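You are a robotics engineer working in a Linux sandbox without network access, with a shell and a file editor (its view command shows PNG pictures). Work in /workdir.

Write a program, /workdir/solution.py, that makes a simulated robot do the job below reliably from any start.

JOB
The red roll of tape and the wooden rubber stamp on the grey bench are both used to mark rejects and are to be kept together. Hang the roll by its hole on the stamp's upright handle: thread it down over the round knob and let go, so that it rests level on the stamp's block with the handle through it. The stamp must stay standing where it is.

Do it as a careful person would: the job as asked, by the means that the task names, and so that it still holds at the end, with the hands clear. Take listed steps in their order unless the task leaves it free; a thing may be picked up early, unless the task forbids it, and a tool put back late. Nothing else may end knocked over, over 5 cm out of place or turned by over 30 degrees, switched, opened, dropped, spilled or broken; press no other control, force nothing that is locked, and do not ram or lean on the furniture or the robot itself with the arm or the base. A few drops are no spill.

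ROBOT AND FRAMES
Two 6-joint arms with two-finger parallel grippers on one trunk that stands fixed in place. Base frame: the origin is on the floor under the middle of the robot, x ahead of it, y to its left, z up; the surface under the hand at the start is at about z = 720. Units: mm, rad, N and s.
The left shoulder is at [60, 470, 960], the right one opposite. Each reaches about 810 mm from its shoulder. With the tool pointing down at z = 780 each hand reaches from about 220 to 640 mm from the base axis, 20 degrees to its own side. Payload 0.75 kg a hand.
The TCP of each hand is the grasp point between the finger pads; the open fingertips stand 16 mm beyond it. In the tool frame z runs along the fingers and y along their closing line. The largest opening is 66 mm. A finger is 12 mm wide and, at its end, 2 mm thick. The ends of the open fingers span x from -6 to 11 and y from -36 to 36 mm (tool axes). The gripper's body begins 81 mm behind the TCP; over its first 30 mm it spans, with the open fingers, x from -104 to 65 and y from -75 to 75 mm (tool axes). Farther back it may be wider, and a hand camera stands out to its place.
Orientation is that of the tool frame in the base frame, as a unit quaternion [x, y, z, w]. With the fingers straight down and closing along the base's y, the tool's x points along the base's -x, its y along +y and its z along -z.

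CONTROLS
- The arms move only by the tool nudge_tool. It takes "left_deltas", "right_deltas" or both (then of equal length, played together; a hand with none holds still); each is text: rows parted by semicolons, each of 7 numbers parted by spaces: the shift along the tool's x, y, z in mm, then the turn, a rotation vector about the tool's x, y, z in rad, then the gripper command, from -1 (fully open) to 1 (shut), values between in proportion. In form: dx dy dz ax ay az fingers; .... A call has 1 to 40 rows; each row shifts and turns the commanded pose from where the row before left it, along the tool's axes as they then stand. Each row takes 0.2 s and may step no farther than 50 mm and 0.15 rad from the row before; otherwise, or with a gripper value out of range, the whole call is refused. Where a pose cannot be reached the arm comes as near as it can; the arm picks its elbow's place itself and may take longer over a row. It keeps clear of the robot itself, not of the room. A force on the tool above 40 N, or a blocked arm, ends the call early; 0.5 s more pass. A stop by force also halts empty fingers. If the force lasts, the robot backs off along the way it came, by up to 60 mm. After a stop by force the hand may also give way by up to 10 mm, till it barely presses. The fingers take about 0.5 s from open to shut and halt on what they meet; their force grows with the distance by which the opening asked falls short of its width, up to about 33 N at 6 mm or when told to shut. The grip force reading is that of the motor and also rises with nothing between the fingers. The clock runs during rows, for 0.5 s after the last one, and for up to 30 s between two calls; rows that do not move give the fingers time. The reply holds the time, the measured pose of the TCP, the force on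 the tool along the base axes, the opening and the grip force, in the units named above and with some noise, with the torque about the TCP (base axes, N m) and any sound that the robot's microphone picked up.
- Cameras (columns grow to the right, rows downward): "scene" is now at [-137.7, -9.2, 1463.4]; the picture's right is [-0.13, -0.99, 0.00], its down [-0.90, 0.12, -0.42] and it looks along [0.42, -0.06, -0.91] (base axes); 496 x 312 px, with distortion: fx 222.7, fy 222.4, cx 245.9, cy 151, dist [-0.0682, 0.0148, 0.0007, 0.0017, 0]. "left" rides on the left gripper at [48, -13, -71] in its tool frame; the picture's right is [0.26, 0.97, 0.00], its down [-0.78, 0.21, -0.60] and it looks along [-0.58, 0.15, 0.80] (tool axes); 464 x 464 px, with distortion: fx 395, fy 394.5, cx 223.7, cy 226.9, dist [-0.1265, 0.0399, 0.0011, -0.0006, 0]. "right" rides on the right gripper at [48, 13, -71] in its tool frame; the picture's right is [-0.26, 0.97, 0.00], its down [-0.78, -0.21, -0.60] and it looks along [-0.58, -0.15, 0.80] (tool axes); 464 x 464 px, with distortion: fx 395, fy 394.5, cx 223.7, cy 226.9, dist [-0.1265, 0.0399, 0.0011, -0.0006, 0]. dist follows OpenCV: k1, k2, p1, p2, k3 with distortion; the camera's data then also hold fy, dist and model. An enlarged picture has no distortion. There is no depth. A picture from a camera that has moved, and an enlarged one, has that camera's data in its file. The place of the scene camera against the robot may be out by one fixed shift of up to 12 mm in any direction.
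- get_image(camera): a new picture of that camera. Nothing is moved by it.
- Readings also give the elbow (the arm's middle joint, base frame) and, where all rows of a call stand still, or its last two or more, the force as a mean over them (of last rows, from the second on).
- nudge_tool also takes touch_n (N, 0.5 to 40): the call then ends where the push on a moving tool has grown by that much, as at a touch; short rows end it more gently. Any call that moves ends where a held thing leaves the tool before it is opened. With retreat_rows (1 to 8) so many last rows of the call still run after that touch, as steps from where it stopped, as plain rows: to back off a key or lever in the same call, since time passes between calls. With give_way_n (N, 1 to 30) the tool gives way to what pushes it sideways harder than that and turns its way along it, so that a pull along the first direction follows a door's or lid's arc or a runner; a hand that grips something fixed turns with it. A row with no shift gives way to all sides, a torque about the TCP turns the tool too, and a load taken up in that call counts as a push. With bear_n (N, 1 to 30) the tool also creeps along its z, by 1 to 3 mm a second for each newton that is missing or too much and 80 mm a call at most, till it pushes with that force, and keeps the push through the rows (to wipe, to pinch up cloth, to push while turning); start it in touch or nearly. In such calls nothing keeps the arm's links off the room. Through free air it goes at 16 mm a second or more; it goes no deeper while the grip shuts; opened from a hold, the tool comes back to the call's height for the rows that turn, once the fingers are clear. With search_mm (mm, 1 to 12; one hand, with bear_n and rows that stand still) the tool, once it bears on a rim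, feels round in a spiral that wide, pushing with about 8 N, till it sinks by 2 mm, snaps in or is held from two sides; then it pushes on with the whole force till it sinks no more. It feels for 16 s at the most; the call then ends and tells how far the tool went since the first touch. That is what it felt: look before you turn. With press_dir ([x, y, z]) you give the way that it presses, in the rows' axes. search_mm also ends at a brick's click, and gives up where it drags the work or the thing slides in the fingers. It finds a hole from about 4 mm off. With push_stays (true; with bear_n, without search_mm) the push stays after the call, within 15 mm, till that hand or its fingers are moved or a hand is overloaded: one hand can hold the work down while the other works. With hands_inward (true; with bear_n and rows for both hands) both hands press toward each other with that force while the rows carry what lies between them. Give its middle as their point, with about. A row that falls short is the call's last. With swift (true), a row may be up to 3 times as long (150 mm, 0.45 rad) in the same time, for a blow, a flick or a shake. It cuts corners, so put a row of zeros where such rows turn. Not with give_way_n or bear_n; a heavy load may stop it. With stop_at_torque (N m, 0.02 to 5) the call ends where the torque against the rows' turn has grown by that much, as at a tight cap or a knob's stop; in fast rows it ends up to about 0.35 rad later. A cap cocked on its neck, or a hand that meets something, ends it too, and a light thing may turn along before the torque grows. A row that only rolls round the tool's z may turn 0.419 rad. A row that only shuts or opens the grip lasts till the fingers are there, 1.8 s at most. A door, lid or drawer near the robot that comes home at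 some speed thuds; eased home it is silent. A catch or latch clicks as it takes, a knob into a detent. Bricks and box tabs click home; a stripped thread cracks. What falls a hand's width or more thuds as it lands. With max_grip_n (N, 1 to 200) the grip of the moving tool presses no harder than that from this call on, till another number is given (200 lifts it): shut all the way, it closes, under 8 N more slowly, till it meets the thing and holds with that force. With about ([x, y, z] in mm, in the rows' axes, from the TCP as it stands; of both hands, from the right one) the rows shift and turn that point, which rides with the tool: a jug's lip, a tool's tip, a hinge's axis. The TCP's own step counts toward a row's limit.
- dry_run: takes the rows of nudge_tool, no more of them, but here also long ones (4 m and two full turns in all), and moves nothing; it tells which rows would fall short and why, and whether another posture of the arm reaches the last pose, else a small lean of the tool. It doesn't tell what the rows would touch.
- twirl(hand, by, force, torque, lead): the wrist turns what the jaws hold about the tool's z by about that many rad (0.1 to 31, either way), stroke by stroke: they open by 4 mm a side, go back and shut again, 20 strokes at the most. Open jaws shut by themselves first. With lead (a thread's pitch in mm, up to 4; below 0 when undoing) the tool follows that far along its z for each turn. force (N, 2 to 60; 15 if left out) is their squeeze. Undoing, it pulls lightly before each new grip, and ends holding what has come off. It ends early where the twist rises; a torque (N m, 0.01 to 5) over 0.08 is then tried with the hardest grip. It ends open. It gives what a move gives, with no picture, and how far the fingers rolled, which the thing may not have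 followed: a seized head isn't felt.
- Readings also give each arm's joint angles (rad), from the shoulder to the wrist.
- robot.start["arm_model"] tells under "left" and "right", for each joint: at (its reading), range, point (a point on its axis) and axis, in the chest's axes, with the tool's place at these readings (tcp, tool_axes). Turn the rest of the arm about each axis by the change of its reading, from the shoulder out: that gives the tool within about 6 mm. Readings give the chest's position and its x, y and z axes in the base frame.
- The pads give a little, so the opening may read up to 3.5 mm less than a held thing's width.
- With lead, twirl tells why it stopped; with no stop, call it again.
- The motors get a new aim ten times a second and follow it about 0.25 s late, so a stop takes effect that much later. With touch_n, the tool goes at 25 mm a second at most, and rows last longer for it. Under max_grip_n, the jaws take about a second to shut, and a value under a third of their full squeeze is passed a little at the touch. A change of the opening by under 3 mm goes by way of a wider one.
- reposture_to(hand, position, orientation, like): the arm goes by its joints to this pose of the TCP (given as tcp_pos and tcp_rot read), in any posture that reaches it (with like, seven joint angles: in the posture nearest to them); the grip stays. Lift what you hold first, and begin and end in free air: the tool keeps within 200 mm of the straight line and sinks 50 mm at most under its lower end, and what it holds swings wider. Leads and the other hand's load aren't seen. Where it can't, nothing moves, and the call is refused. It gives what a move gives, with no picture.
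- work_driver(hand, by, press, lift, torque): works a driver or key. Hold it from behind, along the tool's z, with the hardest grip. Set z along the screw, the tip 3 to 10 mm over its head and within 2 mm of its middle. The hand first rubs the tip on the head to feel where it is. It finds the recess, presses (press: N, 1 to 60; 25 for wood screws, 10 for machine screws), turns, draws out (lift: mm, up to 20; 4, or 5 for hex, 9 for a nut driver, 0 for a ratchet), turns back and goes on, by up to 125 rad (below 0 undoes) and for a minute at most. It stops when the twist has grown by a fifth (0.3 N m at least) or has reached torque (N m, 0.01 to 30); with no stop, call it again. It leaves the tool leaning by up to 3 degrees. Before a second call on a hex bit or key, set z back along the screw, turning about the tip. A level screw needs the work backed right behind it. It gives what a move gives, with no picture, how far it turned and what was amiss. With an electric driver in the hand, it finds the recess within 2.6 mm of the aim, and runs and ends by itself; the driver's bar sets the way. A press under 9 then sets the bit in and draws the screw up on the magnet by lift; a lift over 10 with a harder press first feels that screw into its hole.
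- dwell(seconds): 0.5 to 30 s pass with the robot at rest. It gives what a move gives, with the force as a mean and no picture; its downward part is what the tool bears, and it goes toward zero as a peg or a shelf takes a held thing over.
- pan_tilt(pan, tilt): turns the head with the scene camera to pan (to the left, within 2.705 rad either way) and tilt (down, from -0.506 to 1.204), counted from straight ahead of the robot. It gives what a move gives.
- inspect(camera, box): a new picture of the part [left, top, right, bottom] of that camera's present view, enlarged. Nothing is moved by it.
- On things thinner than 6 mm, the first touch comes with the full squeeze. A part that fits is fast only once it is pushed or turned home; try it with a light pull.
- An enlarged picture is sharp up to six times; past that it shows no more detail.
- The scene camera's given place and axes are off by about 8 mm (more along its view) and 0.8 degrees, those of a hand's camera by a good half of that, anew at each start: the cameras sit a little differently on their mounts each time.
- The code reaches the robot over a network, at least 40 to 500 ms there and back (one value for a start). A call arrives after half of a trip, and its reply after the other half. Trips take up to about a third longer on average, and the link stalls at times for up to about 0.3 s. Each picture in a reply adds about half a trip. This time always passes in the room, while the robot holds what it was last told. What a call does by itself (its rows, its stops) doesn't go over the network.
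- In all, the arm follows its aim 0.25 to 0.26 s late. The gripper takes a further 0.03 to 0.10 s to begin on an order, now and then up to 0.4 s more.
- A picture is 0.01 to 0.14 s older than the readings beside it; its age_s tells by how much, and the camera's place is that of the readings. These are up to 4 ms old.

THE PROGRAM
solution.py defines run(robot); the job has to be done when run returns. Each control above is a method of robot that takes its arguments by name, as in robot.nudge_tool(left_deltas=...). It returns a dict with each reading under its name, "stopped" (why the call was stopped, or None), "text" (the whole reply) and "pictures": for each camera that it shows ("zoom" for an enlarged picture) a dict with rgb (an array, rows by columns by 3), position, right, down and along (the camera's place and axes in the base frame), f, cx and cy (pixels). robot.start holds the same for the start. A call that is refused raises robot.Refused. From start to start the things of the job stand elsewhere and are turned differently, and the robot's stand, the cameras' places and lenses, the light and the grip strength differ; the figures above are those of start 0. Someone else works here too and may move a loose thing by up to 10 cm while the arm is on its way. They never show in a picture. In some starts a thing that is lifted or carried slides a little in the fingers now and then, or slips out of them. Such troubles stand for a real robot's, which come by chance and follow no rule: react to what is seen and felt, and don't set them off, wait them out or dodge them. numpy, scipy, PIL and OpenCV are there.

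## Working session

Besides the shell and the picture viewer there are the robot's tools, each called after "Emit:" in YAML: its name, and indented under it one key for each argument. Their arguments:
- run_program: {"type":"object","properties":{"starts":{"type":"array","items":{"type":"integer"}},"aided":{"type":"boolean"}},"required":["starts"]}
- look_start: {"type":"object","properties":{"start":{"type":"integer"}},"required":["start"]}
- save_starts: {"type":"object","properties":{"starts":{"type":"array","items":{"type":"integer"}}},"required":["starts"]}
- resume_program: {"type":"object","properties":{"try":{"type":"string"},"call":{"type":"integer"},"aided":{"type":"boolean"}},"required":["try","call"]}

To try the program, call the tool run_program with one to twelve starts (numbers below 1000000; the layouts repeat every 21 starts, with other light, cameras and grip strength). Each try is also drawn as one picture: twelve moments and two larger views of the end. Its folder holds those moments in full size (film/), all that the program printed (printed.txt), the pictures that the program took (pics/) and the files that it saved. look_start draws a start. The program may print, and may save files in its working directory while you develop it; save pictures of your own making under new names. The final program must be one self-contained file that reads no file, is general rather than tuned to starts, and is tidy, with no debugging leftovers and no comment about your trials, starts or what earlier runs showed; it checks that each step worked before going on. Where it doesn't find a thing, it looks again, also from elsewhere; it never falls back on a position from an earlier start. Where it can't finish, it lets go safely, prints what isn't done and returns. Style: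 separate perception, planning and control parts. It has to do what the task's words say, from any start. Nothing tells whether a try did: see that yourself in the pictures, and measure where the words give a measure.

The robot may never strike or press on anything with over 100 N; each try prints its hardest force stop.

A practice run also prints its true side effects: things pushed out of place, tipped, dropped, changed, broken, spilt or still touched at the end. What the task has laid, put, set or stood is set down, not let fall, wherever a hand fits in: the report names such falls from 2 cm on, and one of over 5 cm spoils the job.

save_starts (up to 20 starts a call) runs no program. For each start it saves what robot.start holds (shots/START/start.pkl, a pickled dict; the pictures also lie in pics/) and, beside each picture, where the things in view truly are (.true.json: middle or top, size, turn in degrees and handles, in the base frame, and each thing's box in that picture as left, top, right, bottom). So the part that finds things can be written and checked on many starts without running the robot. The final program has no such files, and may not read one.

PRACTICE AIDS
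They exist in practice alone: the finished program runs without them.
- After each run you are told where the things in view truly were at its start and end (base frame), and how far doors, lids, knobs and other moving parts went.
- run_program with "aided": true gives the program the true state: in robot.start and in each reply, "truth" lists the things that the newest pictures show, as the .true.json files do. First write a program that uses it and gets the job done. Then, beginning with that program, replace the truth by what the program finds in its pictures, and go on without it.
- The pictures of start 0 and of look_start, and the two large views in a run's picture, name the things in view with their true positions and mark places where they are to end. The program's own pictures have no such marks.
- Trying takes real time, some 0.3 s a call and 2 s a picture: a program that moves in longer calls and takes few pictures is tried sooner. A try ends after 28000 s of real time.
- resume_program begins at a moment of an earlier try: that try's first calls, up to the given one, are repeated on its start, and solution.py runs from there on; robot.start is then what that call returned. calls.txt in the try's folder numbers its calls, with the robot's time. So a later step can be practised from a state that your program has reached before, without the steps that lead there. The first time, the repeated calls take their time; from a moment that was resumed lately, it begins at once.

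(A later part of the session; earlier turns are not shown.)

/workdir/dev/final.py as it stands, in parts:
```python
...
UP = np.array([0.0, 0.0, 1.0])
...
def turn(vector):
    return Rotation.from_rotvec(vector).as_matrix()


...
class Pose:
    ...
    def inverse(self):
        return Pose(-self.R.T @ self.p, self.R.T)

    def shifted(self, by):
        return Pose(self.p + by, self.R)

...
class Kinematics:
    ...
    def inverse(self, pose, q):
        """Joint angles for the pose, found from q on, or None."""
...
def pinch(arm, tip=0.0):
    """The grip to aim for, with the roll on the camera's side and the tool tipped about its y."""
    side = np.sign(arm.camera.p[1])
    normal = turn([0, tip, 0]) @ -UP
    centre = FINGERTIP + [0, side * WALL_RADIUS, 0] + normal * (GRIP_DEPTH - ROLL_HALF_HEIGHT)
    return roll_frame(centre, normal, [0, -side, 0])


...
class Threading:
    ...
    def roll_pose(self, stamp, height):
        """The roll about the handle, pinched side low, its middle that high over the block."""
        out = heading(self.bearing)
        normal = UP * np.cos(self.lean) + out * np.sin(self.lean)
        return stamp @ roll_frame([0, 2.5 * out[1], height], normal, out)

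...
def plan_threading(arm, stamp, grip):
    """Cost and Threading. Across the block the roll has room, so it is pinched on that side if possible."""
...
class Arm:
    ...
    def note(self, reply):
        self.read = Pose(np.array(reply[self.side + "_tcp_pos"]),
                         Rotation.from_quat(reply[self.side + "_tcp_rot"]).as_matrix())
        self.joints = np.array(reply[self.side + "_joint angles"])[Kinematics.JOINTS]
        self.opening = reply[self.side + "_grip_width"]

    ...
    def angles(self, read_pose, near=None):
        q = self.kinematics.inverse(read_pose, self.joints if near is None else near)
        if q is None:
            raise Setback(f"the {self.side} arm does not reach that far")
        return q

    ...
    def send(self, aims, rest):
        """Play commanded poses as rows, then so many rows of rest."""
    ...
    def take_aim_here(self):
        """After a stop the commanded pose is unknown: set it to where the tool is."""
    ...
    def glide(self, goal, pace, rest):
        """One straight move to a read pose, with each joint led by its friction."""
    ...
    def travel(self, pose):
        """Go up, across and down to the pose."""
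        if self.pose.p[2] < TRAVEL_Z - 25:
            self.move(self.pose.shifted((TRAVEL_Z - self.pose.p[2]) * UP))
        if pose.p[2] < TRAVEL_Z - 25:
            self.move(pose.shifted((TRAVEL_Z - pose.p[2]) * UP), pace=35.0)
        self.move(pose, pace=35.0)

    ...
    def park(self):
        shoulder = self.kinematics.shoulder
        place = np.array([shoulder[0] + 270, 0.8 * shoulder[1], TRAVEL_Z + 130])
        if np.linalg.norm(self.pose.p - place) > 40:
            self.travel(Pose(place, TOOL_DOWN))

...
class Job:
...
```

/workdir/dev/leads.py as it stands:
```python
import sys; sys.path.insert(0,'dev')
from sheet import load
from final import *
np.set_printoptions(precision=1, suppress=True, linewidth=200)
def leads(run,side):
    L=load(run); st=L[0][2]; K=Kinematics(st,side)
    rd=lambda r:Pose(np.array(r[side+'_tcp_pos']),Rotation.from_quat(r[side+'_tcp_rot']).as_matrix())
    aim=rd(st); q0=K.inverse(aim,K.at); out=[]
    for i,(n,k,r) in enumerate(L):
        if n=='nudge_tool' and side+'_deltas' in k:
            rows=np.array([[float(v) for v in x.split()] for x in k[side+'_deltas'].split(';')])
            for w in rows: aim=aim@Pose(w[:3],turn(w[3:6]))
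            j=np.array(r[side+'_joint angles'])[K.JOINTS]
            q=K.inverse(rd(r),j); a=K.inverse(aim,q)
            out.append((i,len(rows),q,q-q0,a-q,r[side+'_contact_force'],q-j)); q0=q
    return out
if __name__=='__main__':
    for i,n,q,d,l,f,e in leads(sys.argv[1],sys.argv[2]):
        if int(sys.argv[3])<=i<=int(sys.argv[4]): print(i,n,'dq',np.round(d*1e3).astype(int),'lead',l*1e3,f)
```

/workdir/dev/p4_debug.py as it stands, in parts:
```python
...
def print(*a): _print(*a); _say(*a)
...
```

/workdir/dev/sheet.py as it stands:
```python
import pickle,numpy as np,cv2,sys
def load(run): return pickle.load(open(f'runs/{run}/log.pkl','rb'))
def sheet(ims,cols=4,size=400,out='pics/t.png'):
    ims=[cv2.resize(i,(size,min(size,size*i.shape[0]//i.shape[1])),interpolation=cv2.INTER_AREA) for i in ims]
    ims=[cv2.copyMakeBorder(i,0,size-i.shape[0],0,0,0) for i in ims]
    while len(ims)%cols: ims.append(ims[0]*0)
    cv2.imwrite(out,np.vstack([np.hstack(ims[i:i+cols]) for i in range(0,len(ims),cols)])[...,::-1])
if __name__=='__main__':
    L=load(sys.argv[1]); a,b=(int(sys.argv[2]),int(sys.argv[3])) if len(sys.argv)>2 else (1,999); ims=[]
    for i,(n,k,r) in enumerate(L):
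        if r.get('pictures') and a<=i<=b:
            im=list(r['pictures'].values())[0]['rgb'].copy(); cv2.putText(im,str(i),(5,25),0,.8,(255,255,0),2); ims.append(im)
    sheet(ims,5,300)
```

```bash
cd /workdir; python3 - <<'EOF'
import sys,glob,os; sys.path.insert(0,'dev')
from sheet import load
import re
for d in sorted(glob.glob('runs/009*')):
    L=load(d[5:])
    for i,(n,k,r) in enumerate(L[1:],1):
        for l in r['text'].split('\n'):
            if not re.match(r'(clock|left_|right_|chest|head pan|left joints|right joints|truth|\s*$)',l): print(d[5:],i,n,l[:200])
EOF
cat runs/009_start4/dbg.txt | cut -c1-170 | grep -v "track roll" | head -120
```

```text
009_start0 4 get_image taken
009_start0 5 inspect 2.25 times; it has an f, cx and cy of its own
009_start0 7 get_image taken
009_start0 9 get_image taken
009_start0 13 get_image taken
009_start0 19 get_image taken
009_start0 20 inspect 2.25 times; it has an f, cx and cy of its own
009_start0 22 get_image taken
009_start0 24 get_image taken
009_start0 28 get_image taken
009_start0 30 get_image taken
009_start0 32 get_image taken
009_start0 35 get_image taken
009_start0 39 get_image taken
009_start0 41 get_image taken
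009_start0 45 get_image taken
009_start0 48 get_image taken
009_start0 52 get_image taken
009_start0 54 get_image taken
009_start0 58 get_image taken
009_start0 62 get_image taken
009_start0 66 get_image taken
009_start0 67 nudge_tool right hand out of reach, approached as far as the arm can: row 1 (row 1: the arm can't take that pose from this posture; short by 0.0 mm and 0.07 rad)
009_start0 72 get_image taken
009_start0 74 get_image taken
009_start0 77 get_image taken
009_start0 78 inspect 2.25 times; it has an f, cx and cy of its own
009_start0 80 get_image taken
009_start3 4 get_image taken
009_start3 5 inspect 2.03 times; it has an f, cx and cy of its own
009_start3 7 get_image taken
009_start3 8 inspect 2.03 times; it has an f, cx and cy of its own
009_start3 10 get_image taken
009_start3 14 get_image taken
009_start3 17 get_image taken
009_start3 20 get_image taken
009_start3 23 get_image taken
009_start3 26 get_image taken
009_start3 28 get_image taken
009_start3 36 get_image taken
009_start3 38 get_image taken
009_start3 42 get_image taken
009_start3 46 get_image taken
009_start3 49 get_image taken
009_start3 52 get_image taken
009_start3 55 get_image taken
009_start3 59 get_image taken
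009_start3 62 get_image taken
009_start3 66 get_image taken
009_start3 68 get_image taken
009_start3 74 get_image taken
009_start3 76 get_image taken
009_start3 78 get_image taken
009_start3 80 get_image taken
009_start3 84 get_image taken
009_start3 87 get_image taken
009_start3 90 get_image taken
009_start3 93 get_image taken
009_start3 97 get_image taken
009_start3 101 get_image taken
009_start3 105 get_image taken
009_start3 109 get_image taken
009_start3 112 get_image taken
009_start3 118 get_image taken
009_start3 120 get_image taken
009_start3 123 get_image taken
009_start3 124 inspect 2.03 times; it has an f, cx and cy of its own
009_start3 126 get_image taken
009_start3 128 get_image taken
009_start3 132 get_image taken
009_start3 135 get_image taken
009_start3 138 get_image taken
009_start3 142 get_image taken
009_start3 145 get_image taken
009_start3 149 get_image taken
009_start3 152 get_image taken
009_start3 156 get_image taken
009_start3 160 get_image taken
009_start3 166 get_image taken
009_start4 4 get_image taken
009_start4 5 inspect 2.13 times; it has an f, cx and cy of its own
009_start4 7 get_image taken
009_start4 9 get_image taken
009_start4 13 get_image taken
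009_start4 15 get_image taken
009_start4 18 get_image taken
009_start4 21 get_image taken
009_start4 22 get_image taken
009_start4 24 get_image taken
009_start4 25 inspect 2.13 times; it has an f, cx and cy of its own
009_start4 28 get_image taken
009_start4 30 get_image taken
009_start4 38 get_image taken
009_start4 40 get_image taken
009_start4 44 get_image taken
009_start4 46 get_image taken
009_start4 48 get_image taken
009_start4 51 get_image taken
009_start4 55 get_image taken
009_start4 58 get_image taken
009_start4 62 get_image taken
009_start4 65 get_image taken
009_start4 68 get_image taken
009_start4 70 get_image taken
009_start4 76 get_image taken
009_start4 78 get_image taken
009_start4 80 get_image taken
009_start4 82 get_image taken
009_start4 84 get_image taken
009_start4 86 get_image taken
009_start4 90 get_image taken
009_start4 94 get_image taken
009_start4 98 get_image taken
009_start4 102 get_image taken
009_start4 106 get_image taken
009_start4 109 get_image taken
009_start4 113 get_image taken
009_start4 114 get_image taken
009_start4 116 get_image taken
009_start4 117 inspect 2.13 times; it has an f, cx and cy of its own
009_start4 120 get_image taken
009_start4 123 get_image taken
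009_start4 126 get_image taken
009_start4 130 get_image taken
009_start4 134 get_image taken
009_start4 138 get_image taken
009_start4 140 get_image taken
009_start4 146 get_image taken
009_start4 148 get_image taken
009_start4 150 get_image taken
009_start4 152 get_image taken
009_start4 154 get_image taken
009_start4 156 get_image taken
009_start4 160 get_image taken
009_start4 162 get_image taken
009_start4 166 get_image taken
009_start4 169 get_image taken
009_start4 172 get_image taken
009_start4 177 get_image taken
009_start4 178 get_image taken
009_start4 180 get_image taken
009_start4 181 inspect 2.13 times; it has an f, cx and cy of its own
009_start4 184 get_image taken
009_start4 187 get_image taken
009_start4 190 get_image taken
009_start4 194 get_image taken
009_start4 197 get_image taken
009_start4 200 get_image taken
009_start4 206 get_image taken
009_start4 208 get_image taken
009_start4 210 get_image taken
009_start4 212 get_image taken
009_start4 214 get_image taken
009_start4 216 get_image taken
009_start4 220 get_image taken
009_start4 222 get_image taken
009_start4 226 get_image taken
009_start4 232 get_image taken
009_start4 233 inspect 2.13 times; it has an f, cx and cy of its own
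009_start4 235 get_image taken
009_start4 237 get_image taken
009_start4 240 get_image taken
009_start4 241 inspect 2.13 times; it has an f, cx and cy of its own
009_start4 243 get_image taken
009_start4 245 get_image taken
009_start4 248 get_image taken
009_start4 249 inspect 2.13 times; it has an f, cx and cy of its own
009_start4 251 get_image taken
009_start4 253 get_image taken
009_start4 256 get_image taken
009_start4 257 inspect 2.13 times; it has an f, cx and cy of its own
009_start4 259 get_image taken
009_start4 261 get_image taken
009_start4 264 get_image taken
009_start4 265 inspect 2.13 times; it has an f, cx and cy of its own
009_start4 267 get_image taken
009_start4 269 get_image taken
[1 3s] move left [330.1 376.1 990. ] err [-1.4  1.2  0. ] n 1
[2 5s] move right [ 329.9 -375.9  990. ] err [-0.9  0.3  1. ] n 1
[5 6s] find roll [ 386.1 -245.2  749.4] ax[ 2.5 -0.3] m0.99 o0.93 s0.95 sd4.3/1.2
[5 6s] find stamp [440.9  87.6 743.6] ax[1.  0.8] m1.00 o0.91 s0.92 sd5.1/0.8
[6 11s] move right [388.8  70.  865. ] err [-1.9 -1.1 -8. ] n 1
[7 11s] fingers [-0.1  0.3  0.8]
[7 11s] find stamp [462.1  87.3 737.2] ax[-2.7  0.6] m1.00 o0.97 s0.97 sd0.4/0.3
[8 15s] move right [ 378.6 -212.5  859.3] err [0.4 1.2 1.2] n 1
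[9 15s] find roll [ 412.3 -254.4  725.3] ax[0.1 0.4] m1.00 o0.97 s0.99 sd0.4/0.4
[11 18s] move right [ 385.4 -274.3  860. ] err [0.1 0.8 0.8] n 1
[12 20s] move right [ 385.4 -274.3  797.6] err [-0.6 -0.2 -1.2] n 1
[14 21s] move right [ 385.2 -272.1  762.2] err [-0.5  1.5  0.3] n 1
[17 24s] move right [ 385.  -270.9  737. ] err [0.9 1.4 0.6] n 2
[20 27s] move right [ 385.9 -269.5  752.4] err [-2.1 -1.6 -2. ] n 1
[21 27s]    grip [ 1.2 33.  13. ] [-0.8  0.1] w 11.9 Troll [410.0, -259.0, 742.0] 0
[21 27s] Setback: this grip does not do for threading.
[22 27s]    grip [ 1.2 33.  13. ] [-0.8  0.1] w 11.9 Troll [410.0, -259.0, 742.0] 0
[26 32s] move right [ 382.9 -271.4  860. ] err [ 0.7 -0.4  2.1] n 1
[27 34s] move right [322.6 -35.6 837.1] err [ 0.8 -0.9 -4. ] n 1
[28 34s]    grip [ 1.2 33.  13. ] [-0.8  0.1] w 12.0 Troll [353.0, -27.0, 824.0] 2
[29 37s] move right [322.6 -35.6 757.1] err [ 1.4 -0.7  0.5] n 1
[30 37s]    grip [ 1.2 33.  13. ] [-0.8  0.1] w 11.9 Troll [355.0, -28.0, 749.0] 1
[31 38s] move right [322.6 -35.6 735.1] err [0.4 2.7 2.9] n 1
[33 42s] move right [322.5 -32.2 782.1] err [-1.5 -1.6 -3.8] n 1
[34 43s] move right [321.  -33.8 860. ] err [-0.8 -0.3  0.1] n 1
[36 49s] move right [ 329.9 -375.9  990. ] err [-1.6 -0.2  2.8] n 1
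[37 52s] move left [421.9  98.3 863.9] err [-2.4 -1.3 -6.1] n 1
[38 52s] fingers [1.6 3.8 0.9]
[38 52s] find stamp [457.8  83.  731.8] ax[ 1.1 -0.6] m1.00 o0.98 s0.98 sd0.7/0.4
[39 56s] move left [319.5 -46.2 850. ] err [-0.5 -0.6 -0.3] n 1
[40 56s] find roll [359.6 -21.6 725.5] ax[-0.2  0.9] m0.98 o0.97 s0.99 sd0.3/0.4
[42 59s] move left [333.7   3.3 860. ] err [ 0.   0.5 -2.6] n 1
[43 61s] move left [333.7   3.3 798.3] err [ 0.8 -1.   3.2] n 1
[45 63s] move left [330.8   3.6 762.7] err [-1.   0.1  0.6] n 1
[47 64s] move left [330.5   3.2 737.8] err [ 0.1 -1.   1. ] n 1
[50 67s] move left [330.9   1.7 753.9] err [-1.9  2.8 -6.1] n 1
[51 67s]    grip [  0.5 -32.5  13.5] [0.6 0.6] w 11.6 Troll [354.0, -19.0, 739.0] 0
[52 70s] move left [330.    5.3 860. ] err [-0.  -1.5  0.9] n 1
[53 74s] move left [483.3 111.2 860. ] err [-0.2 -0.6  3.6] n 1
[54 75s] move left [483.3 111.2 828.5] err [-0.2  0.1 -0.9] n 1
[55 75s]    grip [  0.6 -32.6  16.4] [1.3 0.6] w 11.5 Troll [460.0, 83.0, 825.0] 18
[55 75s] track stamp [457.7  82.1 731.8] ax[-0.2 -0.2] m0.98 o0.95 s0.49 sd0.5/0.2 
[55 75s]    rel [-1.3 -2.6 89.7] 17.2 T rel[ 2.1  2.4 88. ] tilt 18 st[457.0, 82.0, 759.0] 0
[57 78s] move left [482.3 111.5 790.5] err [ 0.5 -0.9 -0.3] n 2
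[58 78s]    grip [  0.6 -32.6  16.4] [1.3 0.6] w 11.5 Troll [459.0, 83.0, 788.0] 18
[58 78s] track stamp None [457.5  81.5 732.2] ax[-0.2 -0.3] m0.51 o0.90 s0.59 sd0.5/0.3
[58 78s]    rel [ 0.1 -1.8 52.5] 16.9 T rel[ 1.2  1.9 51. ] tilt 18 st[457.0, 82.0, 759.0] 0
[61 82s] move left [482.3 111.5 762.3] err [ 0.7 -0.6  0.2] n 3
[62 82s]    grip [  0.6 -32.6  16.4] [1.3 0.6] w 11.5 Troll [459.0, 83.0, 760.0] 17
[62 82s] track stamp [456.7  82.2 732.1] ax[-0. -0.] m0.87 o0.97 s0.52 sd0.4/0.3 
[62 82s]    rel [-1.6 -2.5 24.4] 16.9 T rel[ 1.2  1.9 23. ] tilt 17 st[457.0, 82.0, 759.0] 0
[64 85s] move left [480.6 112.1 762.6] err [ 0.2  0.5 -0.9] n 2
[65 85s]    grip [  0.7 -32.6  16.4] [1.3 0.6] w 11.5 Troll [457.0, 85.0, 760.0] 18
[65 85s] track stamp [457.   82.4 732.4] ax[-0.1 -0.1] m0.81 o0.95 s0.49 sd0.5/0.3 
[65 85s]    rel [ 0.6 -2.4 23.1] 17.1 T rel[-1.5  2.6 23. ] tilt 18 st[457.0, 82.0, 759.0] 0
[67 88s] move left [480.9 112.4 752.9] err [ 0.5 -0.   0.6] n 2
[68 88s]    grip [  0.7 -32.6  16.4] [1.3 0.6] w 11.5 Troll [458.0, 84.0, 751.0] 18
[68 88s] track stamp [456.9  81.7 731.6] ax[-0.1  0. ] m0.88 o0.95 s0.43 sd0.4/0.3 
[68 88s]    rel [ 0.4 -3.2 16. ] 17.1 T rel[-0.2  2.2 14. ] tilt 18 st[457.0, 82.0, 759.0] 0
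[69 89s] move left [480.7 111.8 752.1] err [0.1 0.3 0.3] n 1
[70 89s]    grip [  0.7 -32.6  16.4] [1.3 0.6] w 11.5 Troll [458.0, 84.0, 750.0] 18
[70 89s] track stamp [456.8  81.5 731.9] ax[-0.  0.] m0.89 o0.96 s0.41 sd0.4/0.3 
[70 89s]    rel [ 0.5 -2.9 14.5] 17.1 T rel[-0.2  2.2 13. ] tilt 18 st[457.0, 82.0, 759.0] 0
[72 94s] move left [488.1 122.3 795.5] err [-3.1  1.1 -5.6] n 1
[73 96s] move left [485.  123.4 860. ] err [ 1.2  1.2 -0.7] n 1
[75 98s] move left [446.9 118.4 850. ] err [1.  1.5 1.2] n 1
[76 98s] track stamp [453.5  82.4 733.9] ax[-0.9 -0.1] m0.96 o0.97 s0.80 sd0.5/0.3 
[76 98s] RESULT [ 9.3 11.2  5.6] 17.4 T rel[ -9.2 -11.    7. ] tilt 18 st[453.0, 82.0, 759.0] 0
[77 100s] move left [437.3 132.2 886. ] err [1.1 0.  0.9] n 1
[78 100s] track stamp [453.1  81.8 733.5] ax[-0.8 -0.1] m0.98 o0.98 s0.79 sd0.7/0.3 
[78 100s] RESULT [ 9.2 11.1  5.6] 17.5 T rel[ -9.2 -11.    7. ] tilt 18 st[453.0, 82.0, 759.0] 0
[79 102s] move left [442.3 117.8 850. ] err [-0.4 -1.6  2.9] n 1
[80 102s] track stamp [453.6  81.9 734.5] ax[-1.2  0.2] m0.95 o0.98 s0.82 sd0.5/0.3 
[80 102s] RESULT [ 9.3 11.2  5.3] 17.4 T rel[ -9.2 -11.    7. ] tilt 18 st[453.0, 82.0, 759.0] 0
[81 103s] move left [433.  132.8 887.5] err [-0.5  1.4 -3.2] n 1
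[82 103s] track stamp [453.   81.8 734.5] ax[-1.2  0.2] m0.98 o0.97 s0.79 sd0.6/0.3 
[82 103s] RESULT [ 8.8 11.3  4.6] 17.2 T rel[ -9.2 -11.    7. ] tilt 18 st[453.0, 82.0, 759.0] 0
[83 106s] move left [418.8 100.1 862.8] err [-0.1 -2.1  4.6] n 1
[84 106s] find stamp [456.3  82.6 731.4] ax[-0.7  0.4] m0.95 o0.97 s0.92 sd0.9/0.5
[85 112s] move left [437.3  41.  850. ] err [ 0.8  0.5 -1.6] n 1
[86 112s] find roll [439.2  89.4 741.3] ax[-15.5  -9.2] m0.82 o0.96 s0.83 sd0.3/3.1
[88 121s] move left [398.6 104.8 860. ] err [-0.5  1.5 -1.1] n 1
[89 122s] move left [398.6 104.8 808.7] err [-1.2  0.7  0. ] n 1
[93 126s] move left [410.9 106.5 774.5] err [ 1.  -1.1  0.1] n 3
[97 130s] move left [417.8 109.6 750.8] err [ 1.5 -1.2  3. ] n 3
[101 134s] move left [418.  109.1 750.9] err [ 1.5 -1.   2.4] n 3
[105 137s] move left [418.4 108.9 750.6] err [ 0.8 -1.1  2.6] n 3
[108 140s] move left [419.2 106.7 768.6] err [ -7.3   5.5 -17.2] n 1
[109 140s]    grip [  0.6 -32.8  11.5] [2.  4.4] w 11.5 Troll [434.0, 86.0, 744.0] 19
[110 142s] move left [412.7 113.3 860. ] err [-3.7  2.7 -8.9] n 1
[111 146s] move left [481.5 109.  860. ] err [ 0.3 -0.2  1. ] n 1
[112 147s] move left [481.5 109.  826.9] err [-0.4  0.1 -0.5] n 1
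[113 147s]    grip [  0.7 -32.8  11.5] [2.  4.4] w 11.2 Troll [455.0, 85.0, 825.0] 15
[113 147s] track stamp None [451.   79.2 730.7] ax[0. 0.] m0.14 o0.36 s0.24 sd1.4/0.3
[113 147s]    rel [-1.2  2.  92.3] 17.4 T rel[14.7  7.  88. ] tilt 15 st[439.0, 88.0, 759.0] 0
[113 147s] Setback: the stamp is no longer where it was.
[114 147s]    grip [  0.7 -32.8  11.5] [2.  4.4] w 11.2 Troll [455.0, 85.0, 825.0] 15
[117 149s] find stamp [427.9  95.7 736.9] ax[-1.3 -1. ] m0.98 o0.91 s0.88 sd5.7/1.0
[118 152s] move left [480.3 109.3 860. ] err [ 0.3 -0.3 -3.2] n 1
[119 153s] move left [388.3  42.4 859.5] err [-0.1  0.8 -0.2] n 1
[120 153s] find stamp [441.6  91.4 733.9] ax[ 0.8 -1.1] m0.99 o0.97 s0.97 sd0.4/0.3
[121 156s] move left [469.1 115.7 860. ] err [ 2.  -0.7  4.1] n 1
[122 157s] move left [469.1 115.7 830. ] err [-2.3  0.3 -1. ] n 1
[123 157s]    grip [  0.4 -32.4  13.5] [-0.7  1. ] w 10.9 Troll [442.0, 91.0, 827.0] 14
[123 157s] track stamp [439.3  88.  731.9] ax[-0.2  0. ] m1.00 o0.97 s0.52 sd0.6/0.2 
[123 157s]    rel [ 0.   4.2 91. ] 13.6 T rel[ 0.7  4.2 90. ] tilt 14 st[439.0, 88.0, 759.0] 0
[125 161s] move left [464.9 115.2 788.1] err [-0.3  0.2 -0.9] n 2
[126 161s]    grip [  0.4 -32.4  13.5] [-0.7  1. ] w 10.9 Troll [440.0, 90.0, 787.0] 17
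[126 161s] track stamp None [439.4  87.3 732.3] ax[-0.2 -0.2] m0.46 o0.91 s0.53 sd0.5/0.3
[126 161s]    rel [-0.9  2.1 51.7] 17.2 T rel[-0.4  2.2 50. ] tilt 17 st[439.0, 88.0, 759.0] 0
[129 165s] move left [464.9 115.1 759.9] err [ 0.7 -1.6  2.7] n 3
[130 165s]    grip [  0.4 -32.4  13.5] [-0.7  1. ] w 10.9 Troll [441.0, 88.0, 763.0] 17
[130 165s] track stamp [438.8  88.7 732.8] ax[-0.2  0. ] m0.81 o0.97 s0.47 sd0.5/0.3 
[130 165s]    rel [ 1.8  1.2 26.7] 17.0 T rel[ 1.6  1.2 26. ] tilt 17 st[439.0, 88.0, 759.0] 0
[133 168s] move left [463.7 116.5 760.8] err [ 0.1 -0.5  1.1] n 3
[134 168s]    grip [  0.5 -32.4  13.5] [-0.7  1. ] w 10.9 Troll [439.0, 90.0, 762.0] 17
[134 168s] track stamp [438.6  88.9 733.6] ax[-0.2  0.1] m0.80 o0.97 s0.44 sd0.5/0.3 
[134 168s]    rel [-0.1  1.7 24.9] 17.0 T rel[-1.2  1.6 25. ] tilt 17 st[439.0, 88.0, 759.0] 0
[137 172s] move left [463.5 116.7 751.5] err [-1.6  0.9 -1.3] n 3
[138 172s]    grip [  0.5 -32.4  13.5] [-0.7  1. ] w 10.9 Troll [438.0, 92.0, 750.0] 17
```

```bash
cd /workdir; cat > dev/fitplay.py <<'EOF'
import sys; sys.path.insert(0,'dev')
from leads import *
import matplotlib; matplotlib.use('Agg'); import matplotlib.pyplot as plt
D=[]
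for a in sys.argv[1:]:
    run,side,hi=a.split(':'); o=[x for x in leads(run,side) if x[0]<=int(hi)]
    for p,c in zip(o,o[1:]): D.append((c[1],c[3],c[4],p[4],p[3]))
n=np.array([d[0] for d in D]); dq,l,pl,pdq=[np.array([d[k] for d in D])*1e3 for k in (1,2,3,4)]
fig,ax=plt.subplots(2,6,figsize=(20,8))
for j in range(6):
    ax[0,j].scatter(np.arcsinh(dq[:,j]/3),l[:,j],c=np.minimum(n,8),s=10); ax[0,j].grid(); ax[0,j].set_title(f'lead vs asinh(dq/3) j{j}')
    s=np.abs(dq).max(1)<130
    ax[1,j].scatter((dq+l-pl)[s,j],dq[s,j],c=np.sign(pdq[s,j]),s=10,cmap='coolwarm'); ax[1,j].set_xlim(-50,50) if j==1 else ax[1,j].set_xlim(-30,30); ax[1,j].set_ylim(-30,30); ax[1,j].grid(); ax[1,j].set_title('dq vs daim')
plt.tight_layout(); plt.savefig('pics/t.png',dpi=80)
EOF
python3 dev/fitplay.py 009_start0:right:53 009_start3:left:999 009_start3:right:999 009_start4:left:93 009_start4:right:99; cat runs/007_start0/printed.txt; tail -22 runs/007_start0/solution.py
```

```text
 left cmd [260.77  65.58 885.12] err [1.83 5.72 8.18] F [-4.2, 12.2, 2.2] w 66.1 0.1 None
 left cmd [260.77  65.58 825.12] err [ 3.93 -2.18 12.78] F [0.1, -3.4, 5.9] w 66.1 0.0 None
[([366.0, 24.0, 749.0], 9), ([367.0, 25.0, 759.0], 0)]
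13 12.1 5.8
[([365.0, 25.0, 750.0], 9), ([369.0, 29.0, 759.0], 0)]
16.5 16.4 0.1
[([365.0, 26.0, 746.0], 0), ([369.0, 29.0, 759.0], 0)]
20 19.5 0.0
[([365.0, 26.0, 746.0], 0), ([369.0, 29.0, 759.0], 0)]
24 23.4 0.0
[([365.0, 26.0, 746.0], 0), ([369.0, 29.0, 759.0], 0)]
def keep(tag,r):
    LOG.append((tag,r)); return r
def dump():
    pickle.dump(LOG,open('log.pkl','wb'))
def thing(r,name):
    t=r['truth']; t=t['things'] if isinstance(t,dict) else t
    return [x for x in t if x['name']==name][0]
def run(robot):
  try:
    L=Arm(robot,'left'); L.p=np.array([330,376,990.]); L.R=DOWN
    R=Rz(np.radians(-35))@Ry(-.5)@DOWN
    along=R@np.array([-.58,.15,.8]); st=np.array([367,15,770.])
    p=st-along*130; 
    L.go(p+[0,0,60],R); L.go(p,R)
    def pic():
        r=keep('z',robot.inspect(camera='left',box=[110,110,340,340])); print([(thing(r,n)['centre'],thing(r,n)['tilt']) for n in ('roll of marking tape','rubber stamp')])
    pic()
    for w in (13,16.5,20,24):
        g=1-2*w/66
        r=robot.nudge_tool(right_deltas=';'.join([f'0 0 0 0 0 0 {g}']*3)); print(w,r['right_grip_width'],r['right_finger_force']); pic()
  finally:
    LOG[:]=[(t,{},r) for t,r in LOG]; dump()Traceback (most recent call last):
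  File "/workdir/dev/fitplay.py", line 3, in <module>
    import matplotlib; matplotlib.use('Agg'); import matplotlib.pyplot as plt
    ^^^^^^^^^^^^^^^^^
ModuleNotFoundError: No module named 'matplotlib'
```

```bash
cd /workdir; cat > dev/plot.py <<'EOF'
import cv2,numpy as np
def scatter(x,y,xl,yl,c=None,title='',size=330,gx=10,gy=10):
    im=np.full((size,size,3),255,np.uint8); X=lambda v:int((v-xl[0])/(xl[1]-xl[0])*size); Y=lambda v:int(size-(v-yl[0])/(yl[1]-yl[0])*size)
    for v in np.arange(-200,200,gx): cv2.line(im,(X(v),0),(X(v),size),(120,)*3 if v==0 else (220,)*3)
    for v in np.arange(-200,200,gy): cv2.line(im,(0,Y(v)),(size,Y(v)),(120,)*3 if v==0 else (220,)*3)
    for i,(a,b) in enumerate(zip(x,y)): cv2.circle(im,(X(a),Y(b)),2,(0,0,255) if c is None or c[i] else (255,80,0),-1)
    cv2.putText(im,title,(3,14),0,.45,(0,0,0)); return cv2.copyMakeBorder(im,1,1,1,1,0)
EOF
cat > dev/fitplay.py <<'EOF'
import sys; sys.path.insert(0,'dev')
from leads import *
from plot import *
D=[]
for a in sys.argv[1:]:
    run,side,hi=a.split(':'); o=[x for x in leads(run,side) if x[0]<=int(hi)]
    for p,c in zip(o,o[1:]): D.append((c[1],c[3],c[4],p[4],p[3]))
n=np.array([d[0] for d in D]); dq,l,pl,pdq=[np.array([d[k] for d in D])*1e3 for k in (1,2,3,4)]
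s=np.abs(dq).max(1)<130
top=[scatter(np.arcsinh(dq[:,j]/3),l[:,j],(-7,7),(-40,30),s,f'lead vs asinh(dq/3) j{j}',300,1) for j in range(6)]
bot=[scatter((dq+l-pl)[s,j],dq[s,j],(-50,50) if j==1 else (-30,30),(-30,30),pdq[s,j]>0,'dq vs daim',300) for j in range(6)]
cv2.imwrite('pics/t.png',np.vstack([np.hstack(top),np.hstack(bot)]))
EOF
python3 dev/fitplay.py 009_start0:right:53 009_start3:left:999 009_start3:right:999 009_start4:left:93 009_start4:right:99
```

```text
(no output)
```

View /workdir/pics/t.png

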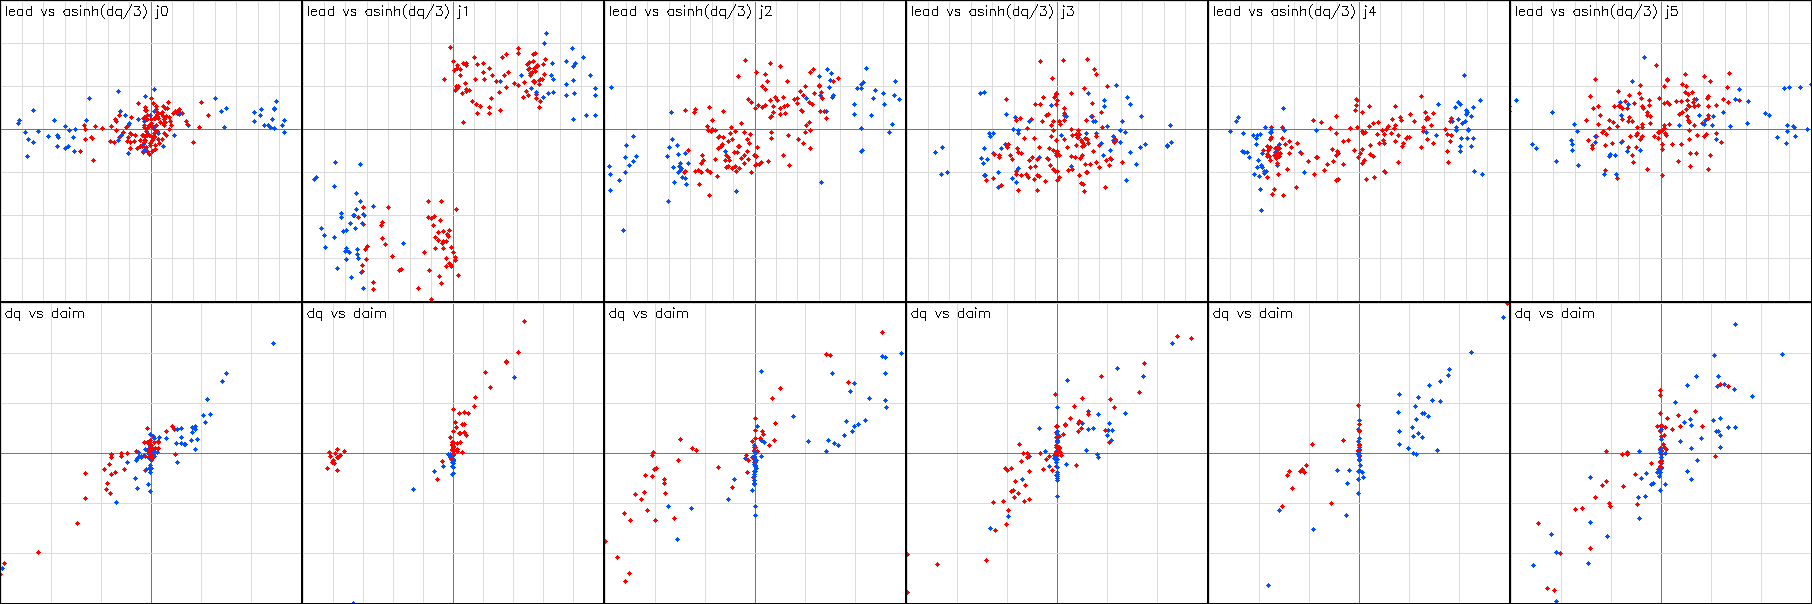

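```bash
cd /workdir; cat > dev/exp1.py <<'EOF'

import pickle
np.set_printoptions(precision=1, suppress=True, linewidth=200)
def run(robot):
    F=open('dbg.txt','w')
    job=Job(robot); L,R=job.arms; L.park(); R.park()
    stamp=Pose(np.array([367,25,737.+90]),turn(np.radians(157)*UP))
    grip=pinch(R); way=plan_threading(R,stamp,grip)[1]
    tool=lambda h,d=0:(way.roll_pose(stamp,h)@grip.inverse()).shifted(d)
    def show(tag,goal):
        q=R.angles(R.read); print(tag,'err',R.read.p-goal.p,'lead',(R.angles(R.aim)-q)*1e3,file=F)
    rng=np.random.default_rng(0)
    for pace,rest in ((8,1),(3,1),(3,3)):
        R.travel(tool(95)); print('--- pace',pace,rest,file=F)
        for h in (75,55,40,25,15):
            goal=tool(h); R.glide(goal,pace,rest); show(f'h{h}',goal)
            for k in range(2):
                R.note(robot.dwell(seconds=0.5)); show('    dwell',goal)
    # plain rows, no compensation
    R.travel(tool(95)); R.glide(tool(85),8,3); print('--- plain',file=F)
    for h in (75,65,55,45,35,25,15):
        goal=tool(h); R.send([R.aim.shifted((goal.p-R.read.p)*s) for s in (.33,.67,1)],3); show(f'h{h}',goal)
    R.travel(tool(95)); R.glide(tool(85),8,3); print('--- plain, sideways jogs',file=F)
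    for h in (75,65,55,45,35,25,15):
        d=np.r_[rng.uniform(-2,2,2),0]
        goal=tool(h,d); R.send([R.aim.shifted((goal.p-R.read.p)*s) for s in (.33,.67,1)],3); show(f'h{h} {d}',goal)
    print(robot.dry_run(right_deltas='0 0 0 0 0 0 -1')['text'],file=F)
    a=R.aim; R.take_aim_here(); print(R.read.p-a.p,file=F); show('repost',R.aim)
    goal=tool(40); R.glide(goal,8,1); show('after',goal)
EOF
cat dev/final.py dev/exp1.py > solution.py
```

```text
(no output)
```

Emit:
run_program:
  starts: [0]
  aided: true

```text
start 0: the program ran to its end; ended at 112 s after 71 calls; force stops 0; side effects: none; picture: runs/010_start0/film.png
truly, at the start (base frame, mm): roll of marking tape middle [341.0, -238.0, 729.0], turned 152.0 degrees; rubber stamp middle [367.0, 25.0, 759.0], turned 157.0 degrees; test button middle [492.0, -390.0, 772.0], slid to -0.0 (shut 0.0, open 4.0); circuit board middle [517.0, -220.0, 729.0], turned -86.0 degrees; lid middle [617.0, 160.0, 930.0], turned -70.0 degrees; flash button middle [492.0, -440.0, 772.0], slid to -0.0 (shut 0.0, open 4.0); small white cup middle [517.0, 0.0, 759.0], turned -90.0 degrees; hex key middle [592.0, -260.0, 722.0], turned -85.0 degrees; battery pack middle [557.0, -100.0, 731.0], turned -80.0 degrees; water bottle middle [617.0, 160.0, 826.0], turned -70.0 degrees; tester lid middle [628.0, -470.0, 800.0], turned to -0.0 degrees (shut 0.0, open 100.0)
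truly, at the end (base frame, mm): roll of marking tape middle [341.0, -238.0, 729.0], turned 152.0 degrees; rubber stamp middle [367.0, 25.0, 759.0], turned 157.0 degrees; small white cup middle [517.0, 0.0, 759.0], turned -90.0 degrees; battery pack middle [557.0, -100.0, 731.0], turned -80.0 degrees; circuit board middle [517.0, -220.0, 729.0], turned -86.0 degrees; inspect button middle [550.0, 420.0, 787.0], slid to -0.0 (shut 0.0, open 4.0); water bottle middle [617.0, 160.0, 826.0], turned -70.0 degrees; lid middle [617.0, 160.0, 930.0], turned -70.0 degrees; aluminium plate middle [507.0, 270.0, 721.0], turned -96.0 degrees; battery pack middle [687.0, -35.0, 731.0], turned -95.0 degrees; hex key middle [592.0, -260.0, 722.0], turned -85.0 degrees; main switch middle [550.0, 600.0, 791.0], turned to 0.0 degrees (shut 0.0, open 90.0); aluminium plate middle [607.0, 290.0, 721.0], turned -82.0 degrees; test button middle [492.0, -390.0, 772.0], slid to -0.0 (shut 0.0, open 4.0); circuit board middle [757.0, 50.0, 729.0], turned 3.0 degrees; flash button middle [492.0, -440.0, 772.0], slid to -0.0 (shut 0.0, open 4.0)
truly, parts that move: test button slides from 0 (shut) to 4 (open) mm: -0 at the start, -0 to -0 on the way, -0 at the end; flash button slides from 0 (shut) to 4 (open) mm: -0 at the start, -0 to -0 on the way, -0 at the end; tester lid turns from 0 (shut) to 100 (open) degrees: -0 at the start, -0 to -0 on the way, -0 at the end; inspect button slides from 0 (shut) to 4 (open) mm: -0 at the start, -0 to -0 on the way, -0 at the end; engrave button slides from 0 (shut) to 4 (open) mm: -0 at the start, -0 to -0 on the way, -0 at the end; main switch turns from 0 (shut) to 90 (open) degrees: 0 at the start, 0 to 0 on the way, 0 at the end; tester lid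 clamp turns from 0 (shut) to 90 (open) degrees: 90 at the start, 90 to 90 on the way, 90 at the end; sprung pin bed slides from 0 (shut) to 1 (open) mm: -0 at the start, -0 to -0 on the way, -0 at the end
```

```bash
cd /workdir; cat runs/010_start0/dbg.txt
```

```text
--- pace 8 1
h75 err [ 0.3  0.8 -1.2] lead [ -0.3 -31.9   6.   16.8  -2.1 -12.5]
    dwell err [ 0.1  0.7 -1.1] lead [ -0.5 -31.1   5.1  16.8  -1.9 -12.7]
    dwell err [ 0.   0.6 -1. ] lead [ -0.5 -30.5   4.4  16.9  -1.8 -12.8]
h55 err [-0.5  0.4  1.9] lead [-3.6  7.5  6.6 14.  -4.3 -7.3]
    dwell err [-0.6  0.1  1.4] lead [-3.4  7.8  4.2 13.8 -2.3 -6.9]
    dwell err [-0.9 -0.3  1. ] lead [-3.1  7.3  4.2 12.4 -4.7 -5.4]
h40 err [ 0.7 -0.2  0. ] lead [-0.8  5.4 10.8  7.1 -9.2  0.6]
    dwell err [ 0.6 -0.4 -0.4] lead [ 0.   5.1  9.9  4.3 -9.   2.9]
    dwell err [ 0.9 -0.4 -0.9] lead [ 0.5  3.9 10.3  4.1 -8.1  3.6]
h25 err [ 0.1 -0.   0. ] lead [ 2.5  6.7  8.1  7.2 -5.2 -0.8]
    dwell err [ 0.1 -0.6 -0.6] lead [ 2.9  6.4  6.8  8.1 -5.4 -0.9]
    dwell err [ 0.  -0.8 -1. ] lead [ 2.9  6.5  5.1  8.  -3.9 -0.7]
h15 err [-0.6  0.4  0.1] lead [ 2.9  6.5  8.9  7.  -6.7 -2.3]
    dwell err [-0.8  0.2 -0.4] lead [ 2.7  6.5  6.9  6.9 -4.8 -2.2]
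    dwell err [-0.7  0.1 -0.8] lead [ 3.5  4.5  9.6  5.4 -8.5 -0.3]
--- pace 3 1
h75 err [1.6 0.1 2.2] lead [ -2.9   1.8  14.6  11.  -12.5 -11.3]
    dwell err [ 1.5 -0.1  1.7] lead [ -2.8   2.   12.5  10.9 -10.6 -11. ]
    dwell err [ 1.7 -0.5  1. ] lead [ -1.6   0.4  13.2   9.2 -12.5  -9.1]
h55 err [-1.2  0.3  1. ] lead [  0.5   7.4   7.5  12.7  -5.6 -12.2]
    dwell err [-1.4  0.2  0.5] lead [  1.    7.    6.6  10.1  -5.1 -10.3]
    dwell err [-1.7  0.1 -0.1] lead [  0.6   7.    4.3  10.2  -2.9 -10.6]
h40 err [ 1.8 -0.7 -0.2] lead [-0.4  7.7  5.4  6.7 -0.7 -1.4]
    dwell err [ 1.7 -0.9 -0.9] lead [-0.7  6.5  5.4  7.9 -1.3 -2.2]
    dwell err [ 1.6 -1.  -1.3] lead [-0.7  6.4  4.1  7.8  0.1 -2.2]
h25 err [-1.2  0.5 -0.1] lead [  3.    4.2  13.2   4.7 -13.2   1.1]
    dwell err [-1.4  0.4 -0.5] lead [  2.9   4.2  11.7   4.2 -11.7   3.3]
    dwell err [-1.4  0.4 -0.7] lead [  2.5   3.   13.6   5.9 -14.1  -0.1]
h15 err [ 1.3  0.7 -0.4] lead [ -1.7   0.   19.3   9.  -14.3  -1.6]
    dwell err [ 1.2  0.5 -0.9] lead [ -1.6  -0.1  17.6   8.8 -12.6  -1.3]
    dwell err [ 1.3  0.3 -0.9] lead [ -1.5  -0.6  19.   10.  -15.3  -2.1]
--- pace 3 3
h75 err [ 1.9 -0.1  0.1] lead [ -4.1   4.   12.1   8.7  -6.8 -10.7]
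    dwell err [ 1.9 -0.3 -0.4] lead [ -3.8   4.   10.4   8.5  -5.  -10.3]
    dwell err [ 1.8 -0.4 -0.8] lead [ -4.2   3.   11.1   9.6  -6.5 -11.2]
h55 err [-0.3 -0.1  0.3] lead [ 3.7  6.8  7.6  2.4 -2.5 -0.9]
    dwell err [-0.5 -0.3 -0.2] lead [ 3.2  5.9  7.8  3.6 -3.9 -1.6]
    dwell err [-0.7 -0.5 -0.7] lead [ 3.1  6.2  5.5  3.6 -1.9 -1.5]
h40 err [-0.6  0.2 -0.7] lead [  2.    1.   17.5   5.4 -16.6   0. ]
    dwell err [-0.7 -0.  -1.1] lead [  2.1   1.2  15.7   5.2 -15.    0.3]
    dwell err [-0.6  0.1 -1.4] lead [  2.2   0.3  16.2   5.2 -14.6   0.4]
h25 err [ 1.6 -1.  -0.8] lead [-2.   3.2  9.4 14.3 -4.  -5.9]
    dwell err [ 1.5 -1.2 -1.2] lead [-1.6  2.  10.7 13.2 -6.7 -7. ]
    dwell err [ 1.3 -1.1 -1.7] lead [-2.   1.3 10.  13.3 -5.4 -7.4]
h15 err [-1.3  1.8  1.2] lead [ 1.4  4.2 11.4 10.1 -4.1 -9.9]
    dwell err [-1.5  1.6  0.8] lead [ 1.3  4.4  9.5 10.  -2.4 -9.8]
    dwell err [-1.6  1.5  0.4] lead [ 1.2  4.2  8.3 10.  -1.  -9.7]
--- plain
h75 err [ 1.2 -0.7  3.6] lead [-2.7  9.3  6.1 10.6 -3.4 -9.5]
h65 err [ 1.6 -0.2  0.4] lead [ 0.4  8.1  9.7  9.9 -6.  -6.6]
h55 err [ 0.3 -0.  -1.5] lead [ 0.8  5.1 10.1 10.6 -5.6 -4.3]
h45 err [ 0.3 -0.1  0.4] lead [ 1.7  7.   7.9  9.8 -3.2 -5.4]
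h35 err [ 0.2 -0.  -1. ] lead [ 2.2  5.8  6.6  9.7 -0.7 -5. ]
h25 err [0.  0.2 0.9] lead [ 2.   7.   7.8 10.1 -3.1 -5.7]
h15 err [0.2 1.  0.1] lead [ 1.4  4.9 12.2 10.4 -5.4 -4.8]
--- plain, sideways jogs
h75 [ 0.5 -0.9  0. ] err [-1.2  1.2  1.6] lead [-0.9  3.8 11.3  4.8 -5.  -1.4]
h65 [-1.8 -1.9  0. ] err [-0.2  0.1  0. ] lead [-1.4  4.7 10.1  5.1 -4.5 -2.2]
h55 [1.3 1.7 0. ] err [-2.1 -3.5 -4.1] lead [-0.9  4.6 -1.2  4.9 -8.5 -1. ]
h45 [0.4 0.9 0. ] err [ 0.6 -0.5  0.3] lead [ 1.   6.2 -3.5  3.2 -6.3  1.8]
h35 [0.2 1.7 0. ] err [2.7 1.8 3.1] lead [ 2.9  6.   6.4  3.8 -6.9  0.7]
h25 [ 1.3 -2.   0. ] err [-0.9  1.7  0.8] lead [ 0.1  6.8  7.4  2.5 -4.8  0.4]
h15 [ 1.4 -1.9  0. ] err [0.2 1.1 0.3] lead [-1.9  4.1 13.9  7.4 -9.4 -4.8]
every row is in reach
[1.2 1.9 2.2]
repost err [-0.5 -0.8 -3.9] lead [ 0.2 -5.5 -3.6 -1.   4.7  1.3]
after err [ -2.9  -3.  -16.8] lead [  3.8 -48.8  -7.4  -8.9  -2.9   7.3]
```

```bash
cd /workdir; cat dev/test_plan.py; cat dev/masks.py; cat shots/0/pics/*scene*.true.json | head -c 900
```

```text
import sys,json,time,pickle; sys.path.insert(0,'dev')
from final import *
np.set_printoptions(precision=2,suppress=True,linewidth=200)
class R: pass
for i in range(21):
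    r=R(); r.start=s=pickle.load(open(f'shots/{i}/start.pkl','rb')); T={x['name']:x for x in json.load(open(f'shots/{i}/pics/000_scene.true.json'))['things']}
    roll=Pose(np.array(T['roll of marking tape']['centre']),np.eye(3)); st=Pose(np.r_[T['rubber stamp']['centre'][:2],737],turn(np.radians(T['rubber stamp']['yaw'])*UP))
    t0=time.time(); out=f'{i} '
    for side in ('left','right'):
        a=Arm(r,side); c,p=plan_grasp(a,roll,st); c2,w=plan_threading(a,st,pinch(a))
        out+=f'| {side} grasp {c:.1f} '+(f'{np.degrees(p.bearing):.0f} ' if p else '')+f'thread {c2:.1f} '+(f'{np.degrees(w.bearing):.0f} {np.degrees(w.lean):.0f} q{a.posture(w.roll_pose(st,12)@pinch(a).inverse())}' if w else '')
    print(out,f'{time.time()-t0:.1f}s')
import sys; sys.path.insert(0,'dev')
from sheet import *; from final import *
ims=[]
for a in sys.argv[1:]:
    run,idx=a.split(':'); L=load(run)
    for i in map(int,idx.split(',')):
        p=list(L[i][2]['pictures'].values())[0]; v=View(p)
        im=(np.clip(v.rgb*.7,0,1)**.7*255).astype(np.uint8)
        for sh,c in ((ROLL,(0,255,255)),(STAMP,(0,255,0))):
            for q in v.outline(*sh.masks(v)): im[int(round(q[1])),int(round(q[0]))]=c
        im[v.dark&(np.indices(v.dark.shape).sum(0)%8==0)]=(0,0,255)
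        cv2.putText(im,str(i),(5,25),0,.8,(255,255,0),2); ims.append(im)
sheet(ims,3,464)
{"time_s": 0.0, "things": [{"name": "roll of marking tape", "centre": [341.0, -238.0, 729.0], "size": [80.0, 80.0, 18.0], "yaw": 152.0, "tilt": 0, "foot_top_z": [720.0, 738.0], "box": [275, 105, 297, 124]}, {"name": "rubber stamp", "centre": [367.0, 25.0, 759.0], "size": [62.0, 32.0, 78.0], "yaw": 157.0, "tilt": 0, "foot_top_z": [720.0, 798.0], "handles": [[367.0, 25.0, 781.0]], "box": [213, 105, 224, 125]}, {"name": "test button", "centre": [492.0, -390.0, 772.0], "handles": [[492.0, -390.0, 777.0]], "moves": "slides", "axis": [0.0, 0.0, -1.0], "now": -0.0, "shut_open": [0.0, 4.0], "box": [312, 72, 319, 77]}, {"name": "circuit board", "centre": [517.0, -220.0, 729.0], "size": [100.0, 70.0, 19.0], "yaw": -86.0, "tilt": 0, "foot_top_z": [720.0, 738.0], "box": [259, 73, 286, 90]}, {"name": "lid", "centre": [617.0, 160.0, 930.0], "size": [32.0, 32.0, 13.0], "yaw": -70.0, "tilt": 0, "foot_to
```

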